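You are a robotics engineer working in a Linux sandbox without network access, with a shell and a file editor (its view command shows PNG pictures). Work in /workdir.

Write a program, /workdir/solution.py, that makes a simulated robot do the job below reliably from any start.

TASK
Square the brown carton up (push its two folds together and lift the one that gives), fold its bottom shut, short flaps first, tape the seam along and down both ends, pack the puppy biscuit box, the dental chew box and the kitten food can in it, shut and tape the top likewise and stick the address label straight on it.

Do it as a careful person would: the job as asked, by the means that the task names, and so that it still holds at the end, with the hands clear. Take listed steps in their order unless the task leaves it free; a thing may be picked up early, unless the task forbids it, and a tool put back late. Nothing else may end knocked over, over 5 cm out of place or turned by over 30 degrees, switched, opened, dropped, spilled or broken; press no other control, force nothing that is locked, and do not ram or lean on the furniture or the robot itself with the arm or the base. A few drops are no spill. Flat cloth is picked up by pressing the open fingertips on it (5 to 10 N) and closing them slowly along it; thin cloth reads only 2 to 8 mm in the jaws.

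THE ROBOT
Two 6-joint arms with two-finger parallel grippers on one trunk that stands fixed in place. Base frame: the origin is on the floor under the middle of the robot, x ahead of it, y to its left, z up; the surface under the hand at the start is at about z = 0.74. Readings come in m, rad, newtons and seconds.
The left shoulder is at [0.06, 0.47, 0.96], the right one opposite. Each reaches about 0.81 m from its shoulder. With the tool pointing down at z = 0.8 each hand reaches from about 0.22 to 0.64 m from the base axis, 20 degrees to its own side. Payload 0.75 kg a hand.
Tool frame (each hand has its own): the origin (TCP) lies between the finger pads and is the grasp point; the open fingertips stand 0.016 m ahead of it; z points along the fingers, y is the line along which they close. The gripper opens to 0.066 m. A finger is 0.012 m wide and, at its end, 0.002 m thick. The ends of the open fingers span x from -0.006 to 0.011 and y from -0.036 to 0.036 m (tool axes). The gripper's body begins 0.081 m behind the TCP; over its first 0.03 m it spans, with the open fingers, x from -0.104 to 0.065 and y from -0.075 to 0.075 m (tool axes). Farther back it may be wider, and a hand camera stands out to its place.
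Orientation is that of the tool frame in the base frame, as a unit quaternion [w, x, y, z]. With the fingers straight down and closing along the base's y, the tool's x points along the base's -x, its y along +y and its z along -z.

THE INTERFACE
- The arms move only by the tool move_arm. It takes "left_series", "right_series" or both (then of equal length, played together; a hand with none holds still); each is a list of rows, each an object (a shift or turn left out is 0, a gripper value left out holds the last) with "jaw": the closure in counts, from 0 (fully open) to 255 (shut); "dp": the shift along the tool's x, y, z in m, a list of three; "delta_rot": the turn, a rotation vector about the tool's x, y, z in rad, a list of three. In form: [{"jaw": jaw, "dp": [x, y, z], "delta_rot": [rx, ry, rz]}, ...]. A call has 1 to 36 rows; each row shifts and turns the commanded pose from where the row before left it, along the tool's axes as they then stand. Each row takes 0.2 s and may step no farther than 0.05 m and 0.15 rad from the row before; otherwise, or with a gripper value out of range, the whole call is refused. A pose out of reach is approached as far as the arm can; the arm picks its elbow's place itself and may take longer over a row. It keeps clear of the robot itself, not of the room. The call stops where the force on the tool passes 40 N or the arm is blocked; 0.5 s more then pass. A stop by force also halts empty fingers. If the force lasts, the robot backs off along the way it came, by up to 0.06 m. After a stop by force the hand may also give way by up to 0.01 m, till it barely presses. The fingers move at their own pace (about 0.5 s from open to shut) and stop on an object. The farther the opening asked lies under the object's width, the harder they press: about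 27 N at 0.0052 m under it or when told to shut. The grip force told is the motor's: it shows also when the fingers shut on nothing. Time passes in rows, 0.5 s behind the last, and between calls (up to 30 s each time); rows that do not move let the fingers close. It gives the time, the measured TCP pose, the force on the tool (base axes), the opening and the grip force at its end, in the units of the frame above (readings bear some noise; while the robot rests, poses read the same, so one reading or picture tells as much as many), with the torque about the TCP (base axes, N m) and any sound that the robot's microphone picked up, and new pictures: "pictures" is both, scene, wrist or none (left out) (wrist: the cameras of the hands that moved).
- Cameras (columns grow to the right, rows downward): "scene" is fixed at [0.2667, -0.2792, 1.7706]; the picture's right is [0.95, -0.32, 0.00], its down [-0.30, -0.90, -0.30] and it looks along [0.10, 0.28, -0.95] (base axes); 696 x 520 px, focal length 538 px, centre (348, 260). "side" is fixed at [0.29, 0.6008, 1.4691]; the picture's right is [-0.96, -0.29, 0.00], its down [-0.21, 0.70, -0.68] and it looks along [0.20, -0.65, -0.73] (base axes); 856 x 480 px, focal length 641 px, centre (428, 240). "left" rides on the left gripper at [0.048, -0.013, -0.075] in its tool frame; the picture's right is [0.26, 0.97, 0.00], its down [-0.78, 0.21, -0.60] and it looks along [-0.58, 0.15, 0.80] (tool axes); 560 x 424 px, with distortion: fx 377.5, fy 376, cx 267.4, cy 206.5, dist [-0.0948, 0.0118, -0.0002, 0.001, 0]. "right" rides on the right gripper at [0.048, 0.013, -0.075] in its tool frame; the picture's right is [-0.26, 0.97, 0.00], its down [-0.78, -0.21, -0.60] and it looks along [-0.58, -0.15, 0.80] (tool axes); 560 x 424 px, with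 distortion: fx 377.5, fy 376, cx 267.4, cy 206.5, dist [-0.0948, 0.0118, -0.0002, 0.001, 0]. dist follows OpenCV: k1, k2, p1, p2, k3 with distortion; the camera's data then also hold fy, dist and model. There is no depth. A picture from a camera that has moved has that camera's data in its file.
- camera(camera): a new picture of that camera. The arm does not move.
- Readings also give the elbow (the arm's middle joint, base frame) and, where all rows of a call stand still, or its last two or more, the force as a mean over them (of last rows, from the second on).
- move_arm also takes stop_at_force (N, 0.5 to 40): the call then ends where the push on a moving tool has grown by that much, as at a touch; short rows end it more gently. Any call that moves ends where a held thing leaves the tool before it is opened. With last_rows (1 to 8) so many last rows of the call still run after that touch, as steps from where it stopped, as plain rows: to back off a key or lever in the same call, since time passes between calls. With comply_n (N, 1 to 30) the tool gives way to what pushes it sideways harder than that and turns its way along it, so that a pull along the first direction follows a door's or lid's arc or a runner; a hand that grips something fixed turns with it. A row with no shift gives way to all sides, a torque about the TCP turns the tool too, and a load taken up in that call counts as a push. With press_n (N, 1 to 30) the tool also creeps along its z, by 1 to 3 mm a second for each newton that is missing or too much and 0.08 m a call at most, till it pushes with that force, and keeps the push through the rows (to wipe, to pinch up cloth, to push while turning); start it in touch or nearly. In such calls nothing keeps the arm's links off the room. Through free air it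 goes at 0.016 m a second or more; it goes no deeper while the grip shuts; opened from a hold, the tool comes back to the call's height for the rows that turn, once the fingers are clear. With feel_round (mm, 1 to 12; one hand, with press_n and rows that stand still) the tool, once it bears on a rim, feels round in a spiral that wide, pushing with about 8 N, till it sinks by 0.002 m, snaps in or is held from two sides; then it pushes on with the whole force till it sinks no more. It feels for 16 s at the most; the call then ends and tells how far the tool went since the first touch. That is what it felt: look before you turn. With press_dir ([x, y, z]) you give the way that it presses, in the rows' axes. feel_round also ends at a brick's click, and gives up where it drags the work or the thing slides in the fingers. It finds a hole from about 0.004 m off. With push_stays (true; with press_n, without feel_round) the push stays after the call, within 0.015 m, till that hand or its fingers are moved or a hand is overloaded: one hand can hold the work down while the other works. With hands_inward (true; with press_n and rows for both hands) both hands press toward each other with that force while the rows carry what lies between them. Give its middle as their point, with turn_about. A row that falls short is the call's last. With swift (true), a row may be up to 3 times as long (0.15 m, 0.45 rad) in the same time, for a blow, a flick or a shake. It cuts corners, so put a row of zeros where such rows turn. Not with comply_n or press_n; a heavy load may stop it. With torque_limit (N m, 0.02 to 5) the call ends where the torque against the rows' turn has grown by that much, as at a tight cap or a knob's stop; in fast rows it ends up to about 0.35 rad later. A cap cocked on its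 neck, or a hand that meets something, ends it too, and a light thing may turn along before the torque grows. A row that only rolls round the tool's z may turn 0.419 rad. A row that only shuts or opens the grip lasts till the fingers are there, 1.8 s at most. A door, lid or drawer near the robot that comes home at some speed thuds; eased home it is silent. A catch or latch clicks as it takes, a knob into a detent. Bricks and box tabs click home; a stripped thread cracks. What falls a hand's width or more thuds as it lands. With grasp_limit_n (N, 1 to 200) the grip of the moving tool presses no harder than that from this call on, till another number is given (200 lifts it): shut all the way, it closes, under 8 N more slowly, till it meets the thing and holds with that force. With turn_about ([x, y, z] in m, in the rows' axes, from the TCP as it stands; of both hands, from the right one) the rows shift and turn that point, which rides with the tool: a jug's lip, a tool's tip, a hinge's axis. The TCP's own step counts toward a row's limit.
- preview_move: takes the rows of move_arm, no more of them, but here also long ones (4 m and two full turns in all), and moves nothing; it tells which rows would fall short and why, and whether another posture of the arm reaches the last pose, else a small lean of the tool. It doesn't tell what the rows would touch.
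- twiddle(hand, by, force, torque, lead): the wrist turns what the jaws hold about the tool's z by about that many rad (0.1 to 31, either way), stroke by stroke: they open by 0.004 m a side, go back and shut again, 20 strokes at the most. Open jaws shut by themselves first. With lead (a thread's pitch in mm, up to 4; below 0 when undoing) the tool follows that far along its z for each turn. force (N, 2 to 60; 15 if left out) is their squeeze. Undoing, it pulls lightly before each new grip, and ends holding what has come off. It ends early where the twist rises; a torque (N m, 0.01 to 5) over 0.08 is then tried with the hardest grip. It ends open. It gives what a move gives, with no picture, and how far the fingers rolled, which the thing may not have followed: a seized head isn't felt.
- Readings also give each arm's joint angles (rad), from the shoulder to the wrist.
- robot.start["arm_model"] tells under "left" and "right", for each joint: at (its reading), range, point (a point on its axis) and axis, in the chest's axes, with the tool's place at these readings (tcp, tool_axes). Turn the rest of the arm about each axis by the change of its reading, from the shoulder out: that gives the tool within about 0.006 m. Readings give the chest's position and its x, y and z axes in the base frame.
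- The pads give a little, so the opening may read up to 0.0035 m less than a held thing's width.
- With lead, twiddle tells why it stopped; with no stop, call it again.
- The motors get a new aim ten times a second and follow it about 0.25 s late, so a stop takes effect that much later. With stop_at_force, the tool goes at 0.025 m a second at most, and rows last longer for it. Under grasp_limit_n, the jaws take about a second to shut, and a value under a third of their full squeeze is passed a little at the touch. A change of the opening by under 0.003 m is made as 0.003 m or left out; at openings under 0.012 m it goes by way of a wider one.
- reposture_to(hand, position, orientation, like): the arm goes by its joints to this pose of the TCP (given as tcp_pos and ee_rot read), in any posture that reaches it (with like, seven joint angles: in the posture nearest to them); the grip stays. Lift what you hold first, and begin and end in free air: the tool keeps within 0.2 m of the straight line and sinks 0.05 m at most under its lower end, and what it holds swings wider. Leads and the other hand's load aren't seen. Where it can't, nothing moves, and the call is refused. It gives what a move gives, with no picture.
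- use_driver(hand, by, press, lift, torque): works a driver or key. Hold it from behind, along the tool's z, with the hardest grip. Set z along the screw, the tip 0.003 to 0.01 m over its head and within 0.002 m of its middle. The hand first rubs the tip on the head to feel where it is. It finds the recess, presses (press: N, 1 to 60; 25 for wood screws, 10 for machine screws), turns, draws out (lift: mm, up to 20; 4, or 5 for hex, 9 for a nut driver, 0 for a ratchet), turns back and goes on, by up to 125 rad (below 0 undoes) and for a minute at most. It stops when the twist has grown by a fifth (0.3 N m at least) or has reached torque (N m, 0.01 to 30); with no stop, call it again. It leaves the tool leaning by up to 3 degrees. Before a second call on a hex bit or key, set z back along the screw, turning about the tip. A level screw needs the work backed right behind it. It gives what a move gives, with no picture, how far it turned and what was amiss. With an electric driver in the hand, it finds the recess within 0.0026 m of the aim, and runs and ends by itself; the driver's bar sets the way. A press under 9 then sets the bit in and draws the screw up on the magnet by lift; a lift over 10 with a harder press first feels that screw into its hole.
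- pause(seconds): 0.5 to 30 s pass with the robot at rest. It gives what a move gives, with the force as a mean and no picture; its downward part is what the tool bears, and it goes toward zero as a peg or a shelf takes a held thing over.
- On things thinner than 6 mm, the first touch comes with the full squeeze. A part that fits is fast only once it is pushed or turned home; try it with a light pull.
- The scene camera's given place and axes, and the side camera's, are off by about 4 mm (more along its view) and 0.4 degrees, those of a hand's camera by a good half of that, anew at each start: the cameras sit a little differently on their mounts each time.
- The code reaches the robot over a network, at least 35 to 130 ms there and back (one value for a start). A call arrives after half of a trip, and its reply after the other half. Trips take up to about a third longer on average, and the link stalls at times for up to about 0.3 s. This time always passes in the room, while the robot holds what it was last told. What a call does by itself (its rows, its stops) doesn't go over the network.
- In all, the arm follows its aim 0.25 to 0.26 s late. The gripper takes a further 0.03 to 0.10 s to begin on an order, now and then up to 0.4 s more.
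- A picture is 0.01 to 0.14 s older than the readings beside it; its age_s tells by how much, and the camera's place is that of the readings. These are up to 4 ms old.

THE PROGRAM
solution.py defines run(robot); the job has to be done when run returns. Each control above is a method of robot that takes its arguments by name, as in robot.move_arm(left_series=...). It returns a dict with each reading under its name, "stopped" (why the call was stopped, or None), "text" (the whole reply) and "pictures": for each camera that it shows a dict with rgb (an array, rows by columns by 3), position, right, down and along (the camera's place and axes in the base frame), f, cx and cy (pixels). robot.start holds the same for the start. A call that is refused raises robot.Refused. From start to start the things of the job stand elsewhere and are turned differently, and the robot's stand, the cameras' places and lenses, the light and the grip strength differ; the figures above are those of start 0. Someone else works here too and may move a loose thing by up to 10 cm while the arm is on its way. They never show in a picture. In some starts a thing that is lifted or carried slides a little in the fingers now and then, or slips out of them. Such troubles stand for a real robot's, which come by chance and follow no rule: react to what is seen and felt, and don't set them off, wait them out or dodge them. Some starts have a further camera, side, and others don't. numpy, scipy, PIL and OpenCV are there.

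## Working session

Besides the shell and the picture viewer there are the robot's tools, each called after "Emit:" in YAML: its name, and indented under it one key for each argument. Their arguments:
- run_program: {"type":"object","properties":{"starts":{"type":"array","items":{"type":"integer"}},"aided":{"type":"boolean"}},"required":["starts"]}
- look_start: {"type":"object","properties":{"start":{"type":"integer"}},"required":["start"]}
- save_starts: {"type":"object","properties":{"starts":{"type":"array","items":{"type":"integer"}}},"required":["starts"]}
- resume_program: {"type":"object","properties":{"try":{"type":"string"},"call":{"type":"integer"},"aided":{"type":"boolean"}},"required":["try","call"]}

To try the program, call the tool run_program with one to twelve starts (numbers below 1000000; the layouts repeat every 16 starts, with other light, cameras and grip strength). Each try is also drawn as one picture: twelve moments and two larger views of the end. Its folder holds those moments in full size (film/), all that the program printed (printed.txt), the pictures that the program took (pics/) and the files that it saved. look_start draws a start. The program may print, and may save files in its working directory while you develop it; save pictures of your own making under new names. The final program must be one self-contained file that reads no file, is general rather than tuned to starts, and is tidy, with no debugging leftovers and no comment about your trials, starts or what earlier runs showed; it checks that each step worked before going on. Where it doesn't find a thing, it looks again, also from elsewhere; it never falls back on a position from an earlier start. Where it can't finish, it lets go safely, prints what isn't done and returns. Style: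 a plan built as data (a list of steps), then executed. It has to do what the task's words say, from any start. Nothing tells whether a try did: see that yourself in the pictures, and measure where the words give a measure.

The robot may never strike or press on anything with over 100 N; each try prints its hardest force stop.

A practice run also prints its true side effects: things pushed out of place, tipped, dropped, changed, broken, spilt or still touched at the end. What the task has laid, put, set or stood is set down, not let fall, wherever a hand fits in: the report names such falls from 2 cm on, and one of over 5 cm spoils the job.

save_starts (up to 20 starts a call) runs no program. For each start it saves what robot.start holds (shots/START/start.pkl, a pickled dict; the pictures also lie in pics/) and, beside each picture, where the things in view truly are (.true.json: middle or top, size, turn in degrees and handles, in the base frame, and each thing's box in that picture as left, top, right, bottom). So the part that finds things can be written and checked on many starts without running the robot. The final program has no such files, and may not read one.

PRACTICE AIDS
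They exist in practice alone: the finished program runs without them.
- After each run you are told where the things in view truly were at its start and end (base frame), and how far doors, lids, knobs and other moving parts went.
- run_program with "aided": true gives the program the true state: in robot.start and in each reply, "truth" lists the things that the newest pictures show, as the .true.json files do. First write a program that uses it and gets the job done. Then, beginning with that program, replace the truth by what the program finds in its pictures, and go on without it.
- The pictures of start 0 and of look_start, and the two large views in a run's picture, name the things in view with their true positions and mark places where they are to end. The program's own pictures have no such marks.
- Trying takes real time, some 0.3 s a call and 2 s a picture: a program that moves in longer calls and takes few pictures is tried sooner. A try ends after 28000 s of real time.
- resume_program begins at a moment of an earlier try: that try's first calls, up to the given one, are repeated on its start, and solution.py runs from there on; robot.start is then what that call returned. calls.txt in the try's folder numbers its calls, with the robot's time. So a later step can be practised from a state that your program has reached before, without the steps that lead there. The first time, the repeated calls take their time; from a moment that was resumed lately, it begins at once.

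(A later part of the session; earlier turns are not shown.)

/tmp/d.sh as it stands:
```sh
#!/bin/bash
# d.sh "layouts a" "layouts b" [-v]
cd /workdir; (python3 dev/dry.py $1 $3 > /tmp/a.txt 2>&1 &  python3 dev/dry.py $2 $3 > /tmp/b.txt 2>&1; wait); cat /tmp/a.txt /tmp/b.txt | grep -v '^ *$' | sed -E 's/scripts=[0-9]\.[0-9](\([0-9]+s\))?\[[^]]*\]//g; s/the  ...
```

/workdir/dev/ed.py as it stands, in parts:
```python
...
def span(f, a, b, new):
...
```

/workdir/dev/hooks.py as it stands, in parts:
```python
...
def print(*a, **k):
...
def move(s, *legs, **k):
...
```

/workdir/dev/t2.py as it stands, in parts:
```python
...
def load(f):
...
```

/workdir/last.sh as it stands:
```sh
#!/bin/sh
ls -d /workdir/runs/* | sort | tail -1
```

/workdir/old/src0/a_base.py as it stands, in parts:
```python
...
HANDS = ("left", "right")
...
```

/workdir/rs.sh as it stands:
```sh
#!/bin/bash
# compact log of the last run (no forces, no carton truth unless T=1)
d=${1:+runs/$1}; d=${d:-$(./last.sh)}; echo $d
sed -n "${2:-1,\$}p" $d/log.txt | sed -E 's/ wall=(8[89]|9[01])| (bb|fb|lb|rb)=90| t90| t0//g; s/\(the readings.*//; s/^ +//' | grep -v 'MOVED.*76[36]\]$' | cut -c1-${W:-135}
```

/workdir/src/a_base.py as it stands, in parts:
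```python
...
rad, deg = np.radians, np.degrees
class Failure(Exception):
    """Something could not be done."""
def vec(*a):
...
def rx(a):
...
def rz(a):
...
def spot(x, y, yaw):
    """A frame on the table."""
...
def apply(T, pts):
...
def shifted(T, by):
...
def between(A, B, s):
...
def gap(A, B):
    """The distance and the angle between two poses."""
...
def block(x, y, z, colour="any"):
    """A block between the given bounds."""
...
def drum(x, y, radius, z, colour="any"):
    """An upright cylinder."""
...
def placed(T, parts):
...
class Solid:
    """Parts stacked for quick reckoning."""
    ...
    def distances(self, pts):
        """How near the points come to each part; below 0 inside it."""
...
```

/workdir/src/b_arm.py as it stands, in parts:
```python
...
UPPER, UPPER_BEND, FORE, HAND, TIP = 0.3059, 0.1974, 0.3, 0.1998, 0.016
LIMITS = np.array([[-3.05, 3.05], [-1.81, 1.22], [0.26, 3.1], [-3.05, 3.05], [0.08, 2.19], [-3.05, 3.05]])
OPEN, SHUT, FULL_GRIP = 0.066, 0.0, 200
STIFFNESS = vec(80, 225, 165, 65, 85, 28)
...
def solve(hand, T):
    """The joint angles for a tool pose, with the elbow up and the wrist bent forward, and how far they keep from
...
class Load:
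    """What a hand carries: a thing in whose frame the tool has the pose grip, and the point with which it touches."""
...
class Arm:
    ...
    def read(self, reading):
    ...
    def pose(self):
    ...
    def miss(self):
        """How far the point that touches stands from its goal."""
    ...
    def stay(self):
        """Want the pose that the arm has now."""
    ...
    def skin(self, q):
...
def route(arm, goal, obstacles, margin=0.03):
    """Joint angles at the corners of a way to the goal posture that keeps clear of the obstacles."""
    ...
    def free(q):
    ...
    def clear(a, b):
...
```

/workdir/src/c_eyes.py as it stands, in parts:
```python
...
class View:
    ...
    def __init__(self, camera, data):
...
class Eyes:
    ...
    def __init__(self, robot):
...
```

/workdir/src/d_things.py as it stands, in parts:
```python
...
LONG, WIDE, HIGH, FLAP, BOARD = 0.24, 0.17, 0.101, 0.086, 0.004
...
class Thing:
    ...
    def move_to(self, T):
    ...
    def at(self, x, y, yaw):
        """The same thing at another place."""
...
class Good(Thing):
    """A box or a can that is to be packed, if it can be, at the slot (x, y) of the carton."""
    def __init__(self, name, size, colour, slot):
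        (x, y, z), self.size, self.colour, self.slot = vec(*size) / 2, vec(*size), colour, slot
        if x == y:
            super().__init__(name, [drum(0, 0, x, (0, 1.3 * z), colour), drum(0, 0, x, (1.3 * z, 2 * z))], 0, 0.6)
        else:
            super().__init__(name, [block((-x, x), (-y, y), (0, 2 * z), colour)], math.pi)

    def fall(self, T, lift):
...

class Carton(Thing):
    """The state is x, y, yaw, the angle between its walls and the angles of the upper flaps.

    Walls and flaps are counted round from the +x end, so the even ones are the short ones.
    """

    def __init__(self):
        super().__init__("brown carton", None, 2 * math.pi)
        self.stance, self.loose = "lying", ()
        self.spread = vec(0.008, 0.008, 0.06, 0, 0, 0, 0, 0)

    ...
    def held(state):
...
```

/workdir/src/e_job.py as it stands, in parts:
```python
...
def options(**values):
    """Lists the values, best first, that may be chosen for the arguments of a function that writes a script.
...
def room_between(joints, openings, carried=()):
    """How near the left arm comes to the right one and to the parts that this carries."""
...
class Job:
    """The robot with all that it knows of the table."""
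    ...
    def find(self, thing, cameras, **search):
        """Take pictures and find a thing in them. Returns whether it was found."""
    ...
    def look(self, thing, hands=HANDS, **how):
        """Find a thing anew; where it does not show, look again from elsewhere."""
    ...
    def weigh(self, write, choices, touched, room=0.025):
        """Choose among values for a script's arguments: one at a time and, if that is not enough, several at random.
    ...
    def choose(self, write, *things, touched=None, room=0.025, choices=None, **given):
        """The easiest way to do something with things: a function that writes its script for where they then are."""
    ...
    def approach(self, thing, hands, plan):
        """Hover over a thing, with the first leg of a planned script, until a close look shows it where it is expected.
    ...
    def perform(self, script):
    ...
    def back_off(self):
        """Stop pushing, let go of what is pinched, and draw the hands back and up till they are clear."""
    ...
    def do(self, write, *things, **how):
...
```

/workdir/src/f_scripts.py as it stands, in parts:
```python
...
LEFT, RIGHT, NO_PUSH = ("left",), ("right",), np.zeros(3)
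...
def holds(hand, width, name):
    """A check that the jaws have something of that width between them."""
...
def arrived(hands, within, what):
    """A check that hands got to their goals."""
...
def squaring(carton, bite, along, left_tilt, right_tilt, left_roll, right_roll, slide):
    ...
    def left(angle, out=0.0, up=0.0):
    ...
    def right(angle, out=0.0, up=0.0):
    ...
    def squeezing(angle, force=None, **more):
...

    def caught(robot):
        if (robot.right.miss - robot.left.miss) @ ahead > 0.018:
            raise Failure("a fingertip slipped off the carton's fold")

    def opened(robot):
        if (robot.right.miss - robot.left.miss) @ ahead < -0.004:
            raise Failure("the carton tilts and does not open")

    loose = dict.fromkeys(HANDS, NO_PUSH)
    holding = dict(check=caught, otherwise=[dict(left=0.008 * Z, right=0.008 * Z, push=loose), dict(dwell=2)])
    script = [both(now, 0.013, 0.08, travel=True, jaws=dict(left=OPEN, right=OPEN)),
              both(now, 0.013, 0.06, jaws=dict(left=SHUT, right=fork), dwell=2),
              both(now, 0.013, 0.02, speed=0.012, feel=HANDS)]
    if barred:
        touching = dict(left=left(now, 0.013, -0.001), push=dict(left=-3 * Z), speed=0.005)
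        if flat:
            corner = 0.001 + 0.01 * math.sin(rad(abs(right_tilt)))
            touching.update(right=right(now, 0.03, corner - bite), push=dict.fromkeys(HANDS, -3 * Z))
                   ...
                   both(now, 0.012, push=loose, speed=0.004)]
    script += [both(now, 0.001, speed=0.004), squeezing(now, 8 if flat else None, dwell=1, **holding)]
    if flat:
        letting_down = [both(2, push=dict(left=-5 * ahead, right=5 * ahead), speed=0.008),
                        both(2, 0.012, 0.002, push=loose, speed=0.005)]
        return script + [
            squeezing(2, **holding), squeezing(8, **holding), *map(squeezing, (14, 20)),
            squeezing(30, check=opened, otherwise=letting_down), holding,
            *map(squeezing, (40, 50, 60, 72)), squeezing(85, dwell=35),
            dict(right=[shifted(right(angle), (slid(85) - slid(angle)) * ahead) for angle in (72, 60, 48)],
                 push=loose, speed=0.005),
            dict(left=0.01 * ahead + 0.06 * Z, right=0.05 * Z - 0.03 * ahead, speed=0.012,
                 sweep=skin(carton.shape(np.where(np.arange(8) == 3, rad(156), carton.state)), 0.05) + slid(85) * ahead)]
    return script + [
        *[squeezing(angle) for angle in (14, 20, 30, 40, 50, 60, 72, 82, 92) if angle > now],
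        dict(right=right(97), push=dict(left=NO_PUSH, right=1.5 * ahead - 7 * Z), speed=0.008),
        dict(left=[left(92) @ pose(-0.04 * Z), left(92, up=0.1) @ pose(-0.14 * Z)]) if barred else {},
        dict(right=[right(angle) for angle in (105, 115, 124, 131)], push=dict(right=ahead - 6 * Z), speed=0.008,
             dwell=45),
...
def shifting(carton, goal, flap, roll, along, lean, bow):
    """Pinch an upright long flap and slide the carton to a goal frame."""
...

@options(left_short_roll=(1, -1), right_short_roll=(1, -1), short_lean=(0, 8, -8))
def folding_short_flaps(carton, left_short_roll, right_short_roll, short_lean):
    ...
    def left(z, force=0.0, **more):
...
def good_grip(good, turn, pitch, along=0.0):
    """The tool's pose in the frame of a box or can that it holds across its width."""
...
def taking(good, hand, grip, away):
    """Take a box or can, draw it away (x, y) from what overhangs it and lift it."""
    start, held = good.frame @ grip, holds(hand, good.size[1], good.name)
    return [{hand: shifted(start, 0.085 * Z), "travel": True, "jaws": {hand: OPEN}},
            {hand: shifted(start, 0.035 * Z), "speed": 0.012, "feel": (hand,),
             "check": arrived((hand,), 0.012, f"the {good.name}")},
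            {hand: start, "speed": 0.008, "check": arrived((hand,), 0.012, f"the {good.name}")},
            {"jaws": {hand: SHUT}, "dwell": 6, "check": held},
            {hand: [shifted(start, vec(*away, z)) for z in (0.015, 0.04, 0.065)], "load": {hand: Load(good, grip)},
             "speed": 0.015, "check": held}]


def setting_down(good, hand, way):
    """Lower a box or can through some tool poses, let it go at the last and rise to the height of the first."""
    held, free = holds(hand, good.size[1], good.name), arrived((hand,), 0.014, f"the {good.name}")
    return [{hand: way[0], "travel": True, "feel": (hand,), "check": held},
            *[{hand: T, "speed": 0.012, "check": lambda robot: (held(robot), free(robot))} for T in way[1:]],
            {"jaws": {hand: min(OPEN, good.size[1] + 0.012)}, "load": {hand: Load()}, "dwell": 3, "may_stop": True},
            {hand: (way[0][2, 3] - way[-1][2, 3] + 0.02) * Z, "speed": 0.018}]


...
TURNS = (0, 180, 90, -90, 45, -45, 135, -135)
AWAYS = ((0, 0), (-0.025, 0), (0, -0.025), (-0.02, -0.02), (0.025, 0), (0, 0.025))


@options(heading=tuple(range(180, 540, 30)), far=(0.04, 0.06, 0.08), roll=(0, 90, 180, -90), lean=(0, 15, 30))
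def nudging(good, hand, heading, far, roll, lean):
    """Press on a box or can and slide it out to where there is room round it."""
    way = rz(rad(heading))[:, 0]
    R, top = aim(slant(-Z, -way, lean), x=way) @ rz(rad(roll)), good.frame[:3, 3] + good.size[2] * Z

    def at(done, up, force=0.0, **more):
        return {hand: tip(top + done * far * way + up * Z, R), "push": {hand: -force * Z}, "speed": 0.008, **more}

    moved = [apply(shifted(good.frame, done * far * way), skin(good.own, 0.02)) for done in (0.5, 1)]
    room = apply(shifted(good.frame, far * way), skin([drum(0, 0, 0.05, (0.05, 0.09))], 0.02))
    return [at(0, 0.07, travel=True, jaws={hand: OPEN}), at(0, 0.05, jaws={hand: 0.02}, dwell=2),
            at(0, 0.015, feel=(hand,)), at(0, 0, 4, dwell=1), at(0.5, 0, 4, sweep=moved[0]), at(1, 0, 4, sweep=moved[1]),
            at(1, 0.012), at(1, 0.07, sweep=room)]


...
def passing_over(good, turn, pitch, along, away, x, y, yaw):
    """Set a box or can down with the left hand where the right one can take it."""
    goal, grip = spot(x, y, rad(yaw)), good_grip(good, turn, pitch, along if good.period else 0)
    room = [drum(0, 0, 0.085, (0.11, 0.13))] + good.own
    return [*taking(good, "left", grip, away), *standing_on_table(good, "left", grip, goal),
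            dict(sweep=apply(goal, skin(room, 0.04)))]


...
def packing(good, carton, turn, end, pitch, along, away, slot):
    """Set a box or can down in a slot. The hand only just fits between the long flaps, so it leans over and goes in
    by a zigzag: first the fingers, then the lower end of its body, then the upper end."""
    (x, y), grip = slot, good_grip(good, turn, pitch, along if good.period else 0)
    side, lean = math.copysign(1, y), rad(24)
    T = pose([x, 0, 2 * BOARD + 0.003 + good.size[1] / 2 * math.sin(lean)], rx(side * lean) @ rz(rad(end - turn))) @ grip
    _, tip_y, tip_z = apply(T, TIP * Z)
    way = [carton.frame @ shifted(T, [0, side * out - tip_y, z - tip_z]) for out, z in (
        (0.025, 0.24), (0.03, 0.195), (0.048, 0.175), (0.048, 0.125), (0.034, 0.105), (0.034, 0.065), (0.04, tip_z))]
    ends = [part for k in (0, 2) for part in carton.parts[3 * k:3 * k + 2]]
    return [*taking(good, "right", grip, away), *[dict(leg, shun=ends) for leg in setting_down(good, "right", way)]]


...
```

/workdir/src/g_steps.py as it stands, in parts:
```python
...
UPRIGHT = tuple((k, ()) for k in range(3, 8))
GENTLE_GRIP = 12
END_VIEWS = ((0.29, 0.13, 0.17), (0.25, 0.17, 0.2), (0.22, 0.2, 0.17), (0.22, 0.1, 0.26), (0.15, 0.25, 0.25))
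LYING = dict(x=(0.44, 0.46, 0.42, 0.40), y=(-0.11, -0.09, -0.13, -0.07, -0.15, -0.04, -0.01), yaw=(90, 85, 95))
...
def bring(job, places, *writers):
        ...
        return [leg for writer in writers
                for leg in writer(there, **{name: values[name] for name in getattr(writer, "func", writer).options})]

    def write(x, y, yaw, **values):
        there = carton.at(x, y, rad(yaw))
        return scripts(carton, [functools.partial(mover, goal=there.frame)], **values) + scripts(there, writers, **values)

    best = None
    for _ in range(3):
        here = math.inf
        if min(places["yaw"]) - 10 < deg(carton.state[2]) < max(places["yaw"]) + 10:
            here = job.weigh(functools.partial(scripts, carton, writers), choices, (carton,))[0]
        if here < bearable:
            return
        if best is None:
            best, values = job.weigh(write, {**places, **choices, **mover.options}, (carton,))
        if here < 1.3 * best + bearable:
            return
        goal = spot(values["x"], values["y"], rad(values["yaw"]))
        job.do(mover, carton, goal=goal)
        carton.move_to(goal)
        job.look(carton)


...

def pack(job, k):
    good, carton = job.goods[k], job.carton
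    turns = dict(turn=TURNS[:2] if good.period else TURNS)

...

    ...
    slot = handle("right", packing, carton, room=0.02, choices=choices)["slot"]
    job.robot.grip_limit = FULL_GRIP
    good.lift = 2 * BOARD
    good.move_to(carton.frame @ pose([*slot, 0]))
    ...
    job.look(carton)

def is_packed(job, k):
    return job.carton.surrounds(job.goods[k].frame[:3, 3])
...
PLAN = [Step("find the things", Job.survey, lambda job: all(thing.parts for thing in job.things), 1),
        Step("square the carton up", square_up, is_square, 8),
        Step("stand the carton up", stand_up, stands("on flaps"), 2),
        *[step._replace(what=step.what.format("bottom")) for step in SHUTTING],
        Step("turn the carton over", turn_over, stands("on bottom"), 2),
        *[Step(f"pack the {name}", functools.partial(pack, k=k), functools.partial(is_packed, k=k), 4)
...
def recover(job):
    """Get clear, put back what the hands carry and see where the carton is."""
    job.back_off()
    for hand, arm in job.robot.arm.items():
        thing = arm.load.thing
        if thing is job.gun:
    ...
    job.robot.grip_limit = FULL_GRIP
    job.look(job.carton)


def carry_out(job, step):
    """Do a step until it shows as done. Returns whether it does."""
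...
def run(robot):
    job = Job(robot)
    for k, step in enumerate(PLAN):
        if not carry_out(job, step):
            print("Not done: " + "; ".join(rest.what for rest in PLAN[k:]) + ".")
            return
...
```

```bash
cd /workdir && cat > /tmp/e4.py <<'E'
import sys; sys.path.insert(0,'dev'); from ed import *
# goods on their side
span(D,'''        else:
            super().__init__(name, [block((-x, x), (-y, y), (0, 2 * z), colour)], math.pi)''','class Carton(Thing):','''        elif x == z:
            super().__init__(name, placed(pose(z * Z, rx(math.pi / 2)), [drum(0, 0, x, (-y, y), colour)]), math.pi)
        else:
            super().__init__(name, [block((-x, x), (-y, y), (0, 2 * z), colour)], math.pi)

    def fall(self, T, lift):
        """It may have landed on its side; a can then points any way."""
        super().fall(T, lift)
        for turn in (0,) if self.period else (-1, 0, 1):
            self.doubts.append(Good(self.name, self.size[[0, 2, 1]], self.colour, self.slot))
            self.doubts[-1].state, self.doubts[-1].lift = self.state + turn * Z, lift


''')
sub(D,"drum(0, 0, x, (1.3 * z, 2 * z))], 0, 0.6)","drum(0, 0, x, (1.3 * z, 2 * z))], 0, 0.55)")
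sub(D,'super().__init__("brown carton", None, 2 * math.pi)','super().__init__("brown carton", None, 2 * math.pi, 0.42)')
# taking, setting down
span(F,'''    start, held = good.frame @ grip, holds(hand''','''            {"jaws": {hand: SHUT}, "dwell": 6''','''    start, held = good.frame @ grip, holds(hand, good.size[1], good.name)

    def down(z, within, **more):
        return {hand: shifted(start, z * Z), "speed": 0.01, "check": arrived((hand,), within, f"the {good.name}"), **more}

    return [{hand: shifted(start, 0.085 * Z), "travel": True, "jaws": {hand: OPEN}},
            down(0.055, 0.016, feel=(hand,)), down(0.032, 0.012, feel=(hand,)), down(0.01, 0.009), down(0, 0.012),
''')
sub(F,'''            *[{hand: T, "speed": 0.012, "check": lambda robot: (held(robot), free(robot))} for T in way[1:]],''',
'''            *[{hand: way[k], "speed": 0.012, "check": lambda robot: (held(robot), free(robot)),
               "otherwise": [{hand: way[k - 1::-1], "speed": 0.012}]} for k in range(1, len(way))],''')
sub(F,'''    room = apply(shifted(good.frame, far * way), skin([drum(0, 0, 0.05, (0.05, 0.09))], 0.02))
''','''    room = apply(shifted(good.frame, far * way), HAND_ROOM)
''')
sub(F,'''at(0, 0.015, feel=(hand,)), at(0, 0, 4, dwell=1), at(0.5, 0, 4, sweep=moved[0]), at(1, 0, 4, sweep=moved[1]),
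            at(1, 0.012), at(1, 0.07, sweep=room)]''','''at(0, 0.015, feel=(hand,)), at(0, -0.002, 4, feel=(hand,)), {"dwell": 1, "feel": (hand,)},
            at(0.5, -0.002, 5, sweep=moved[0]), at(1, -0.002, 5, sweep=moved[1]), at(1, 0.012), at(1, 0.07, sweep=room)]''')
sub(F,'''    room = [drum(0, 0, 0.085, (0.11, 0.13))] + good.own
''','')
sub(F,"dict(sweep=apply(goal, skin(room, 0.04)))]","dict(sweep=apply(goal, HAND_ROOM))]")
sub(F,'''(0.025, 0), (0, 0.025))
''','''(0.025, 0), (0, 0.025))
HAND_ROOM = skin([drum(0, 0, 0.05, (0.05, 0.09)), drum(0, 0, 0.08, (0.11, 0.13))], 0.03)
''')
sub(F,'''    return [*taking(good, "right", grip, away), *[dict(leg, shun=ends) for leg in setting_down(good, "right", way)]]''',
'''    return [*[dict(leg, shun=carton.parts) for leg in taking(good, "right", grip, away)],
            *[dict(leg, shun=ends) for leg in setting_down(good, "right", way)]]''')
sub(F,'''@options(left_short_roll=''','''@options(x=(0.40, 0.42, 0.38, 0.44), y=(-0.235, -0.22, -0.25, -0.205), **shifting.options)
def making_room(carton, x, y, **how):
    """Slide the carton to the right, away from where the hands pass things over."""
    return shifting(carton, spot(x, y, 0), **how)


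@options(left_short_roll=''')
span(G,'def pack(job, k):','def is_packed(job, k):','''def get_ready(job, good, hand, writer, *things, **how):
    """Hover over a box or can, which is first slid out if the hand has no room to take it. Returns as Job.approach."""
    if job.weigh(functools.partial(writer, good, *things), {**writer.options, **how["choices"]}, (good, *things))[0] > 8:
        write = job.approach(good, (hand,), lambda: job.choose(nudging, good, hand=hand))
        job.perform(write()[1:])
        good.state[:2] += write.keywords["far"] * rz(rad(write.keywords["heading"]))[:2, 0]
        job.look(good, (hand,), far=0.3)
    return job.approach(good, (hand,), lambda: job.choose(writer, good, *things, **how))


def pass_over(job, good, choices):
    carton = job.carton
    if skin(carton.parts, 0.05)[:, 1].max() > -0.11:
        place = job.do(making_room, carton)
        carton.move_to(spot(place["x"], place["y"], 0))
        job.look(carton)
    write = get_ready(job, good, "left", passing_over, choices=choices)
    job.perform(write()[1:])
    good.move_to(spot(write.keywords["x"], write.keywords["y"], rad(write.keywords["yaw"])))


def put_in(job, good, choices):
    """Take a box or can with the right hand and set it in the carton, which is looked at again from above it."""
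    carton = job.carton
    job.look(carton, LEFT, far=0.45)
    write = get_ready(job, good, "right", packing, carton, room=0.02, choices=choices)
    over = next(k for k, leg in enumerate(write()) if k and "travel" in leg)
    job.perform(write()[1:over + 1])
    job.see_again(carton, [*LEFT, *job.eyes.fixed], 0.03)
    job.perform(write()[over:])
    good.lift = 2 * BOARD
    good.move_to(carton.frame @ pose([*write.keywords["slot"], 0]))


def pack(job, k):
    good, carton = job.goods[k], job.carton
    job.look(good, LEFT, far=0.3)
    if is_packed(job, k):
        return
    turns = dict(turn=TURNS[:2] if good.period else TURNS)
    astray = any(is_packed(job, n) and np.linalg.norm(apply(carton.frame, [*other.slot, 0])[:2] - other.state[:2]) > 0.025
                 for n, other in enumerate(job.goods))
    try:
        if solve("right", good.frame @ good_grip(good, 0, 0) @ pose(-0.06 * Z))[0][2] < 0.7:
            pass_over(job, good, turns)
        put_in(job, good, turns if astray else dict(turns, slot=(good.slot,)))
    except Failure:
        good.fall(good.frame, good.lift)
        raise
    job.look(good, RIGHT, far=0.33, steep=80)
    job.look(carton)


''')
sub(G,"GENTLE_GRIP = 12\n","")
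sub(G,"    job.robot.grip_limit = FULL_GRIP\n    job.look(job.carton)","    job.look(job.carton)")
sub(G,'''    job.back_off()
    for hand''','''    job.back_off()
    job.find(job.carton, job.eyes.fixed)
    for hand''')
sub(F,'''{"jaws": {hand: SHUT}, "dwell": 6, "check": held},
            {hand: [shifted(start, vec(*away''','''{"jaws": {hand: SHUT}, "grip": GENTLE_GRIP, "dwell": 6, "check": held},
            {hand: [shifted(start, vec(*away''')
sub(B,"OPEN, SHUT, FULL_GRIP = 0.066, 0.0, 200","OPEN, SHUT, FULL_GRIP, GENTLE_GRIP = 0.066, 0.0, 200, 12")
E
grep -n "grip_limit\|GRIP" src/*.py
```

```text
src/b_arm.py:12:OPEN, SHUT, FULL_GRIP = 0.066, 0.0, 200
src/b_arm.py:19:GRIPPER = {hand: [block((-0.035, 0.022), (-0.075, 0.075), (-0.098, -0.073)),
src/b_arm.py:23:GRIPPER_SKIN = {hand: skin(parts, 0.017) for hand, parts in GRIPPER.items()}
src/b_arm.py:83:    return placed(T, GRIPPER[hand] + jaws) + placed(fore, LINK) + placed(upper, LINK)
src/b_arm.py:89:    return apply(T, fingers(opening)), np.vstack([apply(T, GRIPPER_SKIN[hand]), apply(fore, LINK_SKIN)])
src/b_arm.py:277:        self.link, self.heard, self.grip_limit = link, "", FULL_GRIP
src/b_arm.py:324:            reading = self.call("move_arm", grasp_limit_n=self.grip_limit, **series)
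src/g_steps.py:7:GENTLE_GRIP = 12
src/g_steps.py:194:    job.robot.grip_limit = GENTLE_GRIP
src/g_steps.py:207:    job.robot.grip_limit = FULL_GRIP
src/g_steps.py:277:    job.robot.grip_limit = FULL_GRIP
```

```bash
cd /workdir && python3 - <<'E'
s=open('/tmp/e4.py').read()
i=s.index('sub(G,"GENTLE_GRIP = 12'); s=s[:i]
s=s.replace("job.look(carton, LEFT, far=0.45)","job.look(carton, LEFT, far=0.6, steep=40)")
s=s.replace('''    job.see_again(carton, [*LEFT, *job.eyes.fixed], 0.03)
''','''    expected = carton.frame
    job.find(carton, [*LEFT, *job.eyes.fixed])
    if not is_near(expected, carton.frame):
        raise Failure("the carton is not where it was")
''')
s+='''
sub(G,"    job.robot.grip_limit = FULL_GRIP\\n    job.look(job.carton)","    job.look(job.carton)")
sub(G,"    job.back_off()\\n    for hand","    job.back_off()\\n    job.find(job.carton, job.eyes.fixed)\\n    for hand")
sub(G,'Step = namedtuple("Step", "what act done tries")','Step = namedtuple("Step", "what act done tries grip", defaults=[FULL_GRIP])')
sub(G,"functools.partial(is_packed, k=k), 4)","functools.partial(is_packed, k=k), 5, GENTLE_GRIP)")
sub(G,"    for _ in range(step.tries):","    job.robot.grip_limit = step.grip\\n    for _ in range(step.tries):")
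sub(E,"""            elif gap(expected, thing.frame)[0] < 0.02 and gap(expected, thing.frame)[1] < 0.15:""","            elif is_near(expected, thing.frame):")
sub(E,"def room_between(",'def is_near(A, B):\\n    return gap(A, B)[0] < 0.02 and gap(A, B)[1] < 0.15\\n\\n\\ndef room_between(')
sub(E,"        self.perform(self.choose(write, *things, **how)())",'        """Choose and perform a script. Returns its arguments."""\\n        write = self.choose(write, *things, **how)\\n        self.perform(write())\\n        return write.keywords')
sub(F,"dict(jaws=dict(right=SHUT), dwell=3),\\n            *[dict(right=T @ grip, sweep","dict(jaws=dict(right=SHUT), dwell=5),\\n            *[dict(right=T @ grip, sweep")
# route
span(B,"def route(","    def clear(a, b):",\'\'\'def route(arm, goal, obstacles, margin=0.03):
    """Joint angles at the corners of a way to the goal posture that keeps clear of the obstacles."""
    solid, random = Solid(obstacles), np.random.default_rng(0)
    ends = np.minimum(solid.distances(arm.skin(arm.q)), solid.distances(arm.skin(goal)))
    needed = np.minimum(margin, ends - 0.002 - 0.15 * np.abs(ends))

    def stretch(q):
        """How far the wrist is ahead of the shoulder, and how far the forearm leans."""
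        return vec(UPPER * math.sin(q[1] + UPPER_BEND) + FORE * math.sin(q[1] + q[2]), q[1] + q[2])

    least = np.minimum(vec(0.03, 1.1), 0.9 * np.minimum(stretch(arm.q), stretch(goal)))

    def free(q):
        return (stretch(q) > least).all() and (solid.distances(arm.skin(q)) >= needed).all()

\'\'\')
sub(B,"""    raise Failure(f"the {arm.hand} arm finds no free way")""","""    if margin > 0.01:
        return route(arm, goal, obstacles, margin / 2)
    raise Failure(f"the {arm.hand} arm finds no free way")""")
'''
exec(s)
E
./build.py; cat > /tmp/t6.py <<'E'
exec(open('/workdir/dev/why.py').read())
job=at('130_start7','c139'); gun_=job.gun; t=time.time()
job.do(laying_the_gun_down,gun_,place=job.gun_place,along=0.05); print('ok',time.time()-t)
job=at('130_start20','c227'); g=job.goods[0]; t=time.time()
job.perform(passing_over(g,0,28,-0.02,(0,0),0.41,0.0,270)[7:]); print('ok',time.time()-t)
E
python3 /tmp/t6.py; LIM=3 N=9 /tmp/d.sh "4 6 12 9" "3 2 8 10" | cut -c1-260
```

```text
ok 0.26100707054138184
ok 6.917999505996704
== 4 gun [ 0.396 -0.426  0.239]
  square  scripts=6264.6[along:0.035 right_til:25 left_roll:-1 slide:0.09]
        r-tips-tape gu -0.021@3(2-9); l-body-address -0.003@18(3-18); sweep-tape gu -0.003@20(20-20); l-body-puppy b 0.002@16(16-16); l-tips-puppy b -0.002@3(3-5); r-body-tape gu 0.006@7(3-8) /21
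  pack the puppy biscuit t=440 passing_over=4084.1[along:0.02 away:(-0.025, 0) y:-0.02]
        l-tips-address -0.011@3(1-4) /12
  end t 550 calls 147 cpu 56
== 6 gun [ 0.321 -0.594  0.316]
  square  
        sweep-tape gu -0.001@20(20-20); l-body-kitten  0.003@15(3-15); l-body-puppy b 0.008@18(18-18) /21
        squaring=5.0[along:0.035 left_tilt:15 left_roll:-1 slide:0.07]
        sweep-tape gu -0.001@20(20-20); l-body-kitten  0.003@15(3-15); l-body-puppy b 0.008@18(18-18) /21
  end t 512 calls 134 cpu 42
== 12 gun [ 0.344 -0.497  0.029]
  pack the puppy biscuit t=455 passing_over=2049.1[along:0.02 away:(-0.025, 0) yaw:30]
        l-tips-address -0.011@3(1-4) /12
  end t 552 calls 141 cpu 55
== 9 gun [ 0.354 -0.549  0.078]
  end t 539 calls 140 cpu 37
== 3 gun [ 0.373 -0.55  -0.015]
  end t 539 calls 138 cpu 42
== 2 gun [ 0.333 -0.575  0.248]
  square  
        sweep-tape gu -0.002@20(20-20); l-body-dental  -0.000@18(16-18); l-tips-dental  -0.005@3(3-12) /21
        squaring=5.9[along:0.035 slide:0.09]
        sweep-tape gu -0.002@20(20-20); l-body-dental  -0.000@18(16-18); l-tips-dental  -0.005@3(3-12) /21
  end t 497 calls 129 cpu 48
== 8 gun [ 0.449 -0.502  0.12 ]
  square  write=3.2(6s)[x:0.42 y:-0.09 along:0.035 left_tilt:15 left_roll:-1]
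        l-tips-kitten  -0.002@25(11-26); l-body-puppy b 0.006@26(26-26); l-tips-puppy b 0.001@13(13-13); l-body-kitten  0.007@24(24-25); l-q4 0.120@24(24-24) /29
        
        l-tips-kitten  -0.002@17(3-18); l-body-puppy b 0.006@18(18-18); l-tips-puppy b 0.001@5(5-5); l-body-kitten  0.007@16(16-17); l-q4 0.120@16(16-16) /21
        squaring=3.1[along:0.035 left_tilt:15 left_roll:-1]
        l-tips-kitten  -0.002@17(3-18); l-body-puppy b 0.006@18(18-18); l-tips-puppy b 0.001@5(5-5); l-body-kitten  0.007@16(16-17); l-q4 0.120@16(16-16) /21
  end t 544 calls 140 cpu 45
== 10 gun [ 0.336 -0.55   0.098]
  square  
        l-body-address 0.004@3(2-18); sweep-tape gu 0.007@20(20-20) /21
        squaring=3.4[along:0.035 right_til:15 left_roll:-1 slide:0.07]
        l-body-address 0.004@3(2-18); sweep-tape gu 0.007@20(20-20) /21
  end t 495 calls 128 cpu 43
```

```bash
cd /workdir && ./rs.sh 130_start28 8,36 | cut -c1-165; ./rs.sh 130_start22 27,42 | cut -c1-165
```

```text
runs/130_start28
STEP 1 square the carton up [30] t=55.7
plan write 3.6 x:0.42 y:-0.13 yaw:95 along:0.035 left_tilt:15 right_tilt:25 left_roll:-1
plan dragging 2.1 
.[32] l[401,-21,769] m[2,1,0] F[0,-1,2] w0 r[471,-208,772] m[0,1,1] F[1,0,2] w0 C[435,-103,742] y-69 wall=2.0  
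.[33] l[401,-21,751] m[-5,5,-7] F[-4,6,9] w0 r[471,-208,754] m[-4,-2,-5] F[-1,0,8] w0 C[435,-103,742] y-69 wall=2.0  
.[34] l[412,-40,807] m[3,-4,-4] F[-1,0,-2] w0 r[430,-240,810] m[6,-3,-4] F[0,0,0] w0 C[434,-134,742] y-80 wall=2.0  
see[39] brown carton q0.71/1 [431,-135] [100,178,0,0,0,0] err[-2,-1,0] -0.2 | C[434,-134,742] y-80 wall=2.0 
plan scripts 5203.3 along:-0.035 left_tilt:15 right_tilt:-15 right_roll:-1 slide:0.03
plan dragging 4.9 
.[41] l[416,-46,769] m[3,4,-2] F[-1,2,2] w0 r[450,-244,772] m[0,1,0] F[1,1,1] w0 C[434,-134,742] y-80 wall=2.0  
.[42] l[416,-46,751] m[-5,0,-6] F[-1,1,3] w0 r[450,-244,754] m[-4,-3,-4] F[-3,-1,8] w0 C[434,-134,742] y-80 wall=2.0  
.[43] l[412,-40,807] m[4,-2,-3] F[0,-1,-2] w0 r[430,-240,810] m[5,2,-1] F[1,0,-3] w0 C[428,-130,742] y-83 wall=2.0  
see[48] brown carton q0.70/1 [425,-131] [97,178,0,0,0,0] err[-3,-1,0] -0.1 | C[428,-130,742] y-83 wall=2.0 
plan scripts 2031.1 along:0.035 right_tilt:25 left_roll:-1 slide:0.03
plan dragging 4.4 
.[50] l[414,-42,769] m[4,2,2] F[0,-1,1] w0 r[438,-241,772] m[-1,1,0] F[0,0,1] w0 C[428,-130,742] y-83 wall=2.0  
.[51] l[414,-42,751] m[-6,2,-7] F[-1,3,10] w0 r[438,-241,754] m[-5,-2,-4] F[-1,0,6] w0 C[429,-131,742] y-83 wall=2.0  
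.[52] l[412,-40,807] m[2,-2,-4] F[0,0,-2] w0 r[430,-240,810] m[4,1,-3] F[1,0,-2] w0 C[429,-131,742] y-84 wall=2.0  
see[57] brown carton q0.70/1 [426,-132] [97,178,0,0,0,0] err[-3,-1,0] 0.5 | C[429,-131,742] y-84 wall=2.0 
plan squaring 2007.8 along:0.035 right_tilt:25 left_roll:-1 slide:0.03
Trouble, trying to square the carton up: the arms have no room for squaring.
.[58]  C[429,-131,742] y-84 wall=2.0  
.[59]  C[429,-131,742] y-84 wall=2.0  
.[60] l[328,-72,995] m[0,0,3] F[0,0,-2] w66 r[304,-303,1004] m[0,-1,1] F[0,-1,-2] w66 C[429,-131,742] y-84 wall=2.0  
see[65] brown carton q0.70/1 [426,-132] [97,178,0,0,0,0] err[-3,-1,0] 0.5 | C[429,-131,742] y-84 wall=2.0 
CHECK FAILED
plan scripts 2007.1 along:0.035 right_tilt:25 left_roll:-1 slide:0.03
plan write 4.9 x:0.42 yaw:95 along:0.035 left_tilt:15 right_tilt:25 left_roll:-1 slide:0.05
plan dragging 3.3 
runs/130_start22
CHECK FAILED
plan scripts 4.9 along:0.035 left_tilt:15 left_roll:-1 slide:0.07
plan squaring 4.9 along:0.035 left_tilt:15 left_roll:-1 slide:0.07
see[73] brown carton q0.51/4 [382,-166] [88,178,0,0,0,0] err[9,6,0] -0.3 | C[372,-172,742] y-92 wall=2.0 
.[74] l[352,-31,762] m[0,-1,-1] F[-1,-1,1] w0 r[335,-449,774] m[-1,0,0] F[0,-1,1] w40 C[372,-172,742] y-92 wall=2.0  
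.[75] l[352,-31,741] m[0,2,3] F[-6,10,14] w0 r[335,-449,748] m[-2,0,1] F[-5,-2,16] w40 C[372,-172,742] y-92 wall=2.0  
.[76] l[352,-31,741] m[0,2,3] F[-5,9,9] w0 r[335,-449,748] m[3,-2,2] F[0,0,0] w40 C[372,-172,742] y-92 wall=2.0  
.[77] l[352,-44,742] m[5,1,1] F[-3,17,4] w0 r[336,-436,754] m[1,-3,3] F[2,-12,-2] w42 C[373,-173,742] y-92 wall=2.0  
.[78] l[352,-44,742] m[6,-1,3] F[-1,27,3] w0 r[336,-436,754] m[1,-3,3] F[0,-26,0] w44 C[374,-174,742] y-93 wall=2.0  
.[79] l[352,-44,742] m[6,-1,3] F[-3,31,1] w0 r[336,-434,772] m[1,-5,3] F[-1,-26,-1] w44 C[374,-175,742] y-93 wall=8  
.[80] l[352,-44,742] m[7,-1,2] F[0,14,4] w0 r[337,-414,835] m[3,-7,4] F[-2,-15,5] w42 C[375,-176,742] y-92 wall=30  
.[81] l[352,-32,744] m[1,-3,4] F[2,-4,-2] w0 r[335,-448,756] m[0,1,3] F[0,0,-1] w40 C[373,-172,742] y-93 wall=2.8  
Trouble, trying to square the carton up: the carton tilts and does not open.
.[82]  C[373,-172,742] y-93 wall=2.8  
.[83]  C[373,-172,742] y-93 wall=2.8  
.[84] l[353,-35,798] m[1,-1,4] F[0,0,-3] w0 r[335,-446,809] m[0,-1,1] F[0,1,-3] w40 C[373,-172,742] y-93 wall=2.8  
```

```bash
cd /workdir && python3 - <<'E'
import glob,re
for f in sorted(glob.glob('runs/1[23]*_start*/log.txt')):
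    L=open(f).read().split('\n')
    for i,l in enumerate(L[:120]):
        m=re.findall(r'l\[(\S+)\] m\[(\S+)\] F.*r\[(\S+)\] m\[(\S+)\] F.*wall=([\d.]+)',l)
        if m and 828<=int(m[0][2].split(',')[2])<=845 and int(m[0][0].split(',')[2])<745 and i>3:
            b=re.findall(r'l\[(\S+)\] m\[(\S+)\] F.*r\[(\S+)\] m\[(\S+)\] F.*wall=([\d.]+)',L[i-2])
            y=lambda m:int(m[0][3].split(',')[1])-int(m[0][1].split(',')[1])
            if b and int(b[0][2].split(',')[2])<765: print(f[5:-8],y(b),y(m),'wall',m[0][4],re.findall(r' t\d+',l),end=' | ')
E
```

```text
124_start0 5 5 wall 31 [' t0'] | 124_start11 4 3 wall 30 [' t0'] | 124_start12 0 2 wall 32 [' t0'] | 124_start2 5 3 wall 31 [' t0'] | 124_start3 5 4 wall 31 [' t0'] | 124_start4 1 3 wall 32 [' t0'] | 124_start6 -1 -2 wall 30 [' t0'] | 124_start8 0 0 wall 31 [' t0'] | 128_start0 6 3 wall 30 [' t0'] | 130_start1 4 1 wall 31 [' t0'] | 130_start10 2 7 wall 34 [' t0'] | 130_start13 2 0 wall 30 [' t0'] | 130_start14 4 2 wall 31 [' t0'] | 130_start14 3 10 wall 34 [' t0'] | 130_start15 4 4 wall 31 [' t0'] | 130_start19 8 6 wall 30 [' t0'] | 130_start20 1 1 wall 31 [' t0'] | 130_start22 -2 -6 wall 30 [' t0'] | 130_start22 1 0 wall 32 [' t0'] | 130_start28 -2 4 wall 33 [' t0'] | 130_start5 0 -1 wall 30 [' t0'] | 130_start7 3 1 wall 30 [' t0'] | 130_start9 -1 4 wall 34 [' t0'] | 131_start14 4 3 wall 30 [' t0'] | 
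```

```bash
cd /workdir && cat > /tmp/e5.py <<'E'
import sys; sys.path.insert(0,'dev'); from ed import *
span(F,"    def caught(robot):","    loose = dict.fromkeys",'''    def caught(robot):
        nearer.append((robot.right.miss - robot.left.miss) @ ahead)
        if nearer[-1] > 0.018:
            raise Failure("a fingertip slipped off the carton's fold")

    def opened(robot):
        if (robot.right.miss - robot.left.miss) @ ahead < nearer[-1] - 0.008:
            raise Failure("the carton tilts and does not open")

''')
sub(F,"    loose = dict.fromkeys(HANDS, NO_PUSH)\n    holding","    loose, nearer = dict.fromkeys(HANDS, NO_PUSH), []\n    holding")
sub(F,"""squeezing(85, dwell=35),
            dict(right=""","""squeezing(85, dwell=35),
            dict(jaws=dict(right=fork + 0.006), dwell=2, may_stop=True),
            dict(right=""")
sub(G,"""    for _ in range(3):
        here = math.inf""","""    for again in (False, True, True):
        here = math.inf""")
sub(G,"""        job.do(mover, carton, goal=goal)
""","""        beyond = again * min(0.7, 0.008 / (gap(carton.frame, goal)[0] + 0.001))
        job.do(mover, carton, goal=between(carton.frame, goal, 1 + beyond))
""")
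span(G,"def carry_out(job, step):","    for k, step in enumerate(PLAN):",'''def let_go(job):
    """Lower what a hand still carries on to whatever is under it, open the hand and lift it."""
    for hand, arm in job.robot.arm.items():
        if arm.load.thing:
            arm.stay()
            while arm.miss[2] < 0.012 and solve(hand, shifted(arm.goal, -0.01 * Z))[1] > 0:
                if not job.robot.move({hand: -0.01 * Z, "speed": 0.005}, may_stop=True):
                    break
            arm.load = Load()
            job.robot.move(dict(jaws={hand: OPEN}, dwell=4), may_stop=True)
    job.back_off()


def attempt(action, job, what):
    """Run an action. Returns whether it went without trouble."""
    try:
        action(job)
        return True
    except Failure as failure:
        print(f"Trouble, trying to {what}: {failure}.")
        return False


def carry_out(job, step):
    """Do a step until it shows as done. Returns whether it does."""
    job.robot.grip_limit = step.grip
    for _ in range(step.tries):
        if not (attempt(step.act, job, step.what) or any(attempt(recover, job, "recover") for _ in range(3))):
            break
        if step.done(job):
            return True
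    return False


def run(robot):
    job = Job(robot)
''')
sub(G,'''            print("Not done: "''','''            attempt(let_go, job, "let go")
            print("Not done: "''')
E
python3 /tmp/e5.py; grep -n "^def between" -A6 src/a_base.py; ./build.py; LIM=30 N=3 /tmp/d.sh "12" "0" | cut -c1-200
```

```text
93:def between(A, B, s):
94-    return pose(A[:3, 3] + s * (B[:3, 3] - A[:3, 3]), A[:3, :3] @ rot(s * rotvec(A[:3, :3].T @ B[:3, :3])))
95-
96-
97-def gap(A, B):
98-    """The distance and the angle between two poses."""
99-    cosine = (np.sum(A[:3, :3] * B[:3, :3]) - 1) / 2
== 12 gun [ 0.344 -0.497  0.029]
  end t 139 calls 30 cpu 15
== 0 gun [ 0.378 -0.544  0.08 ]
  end t 130 calls 28 cpu 7
```

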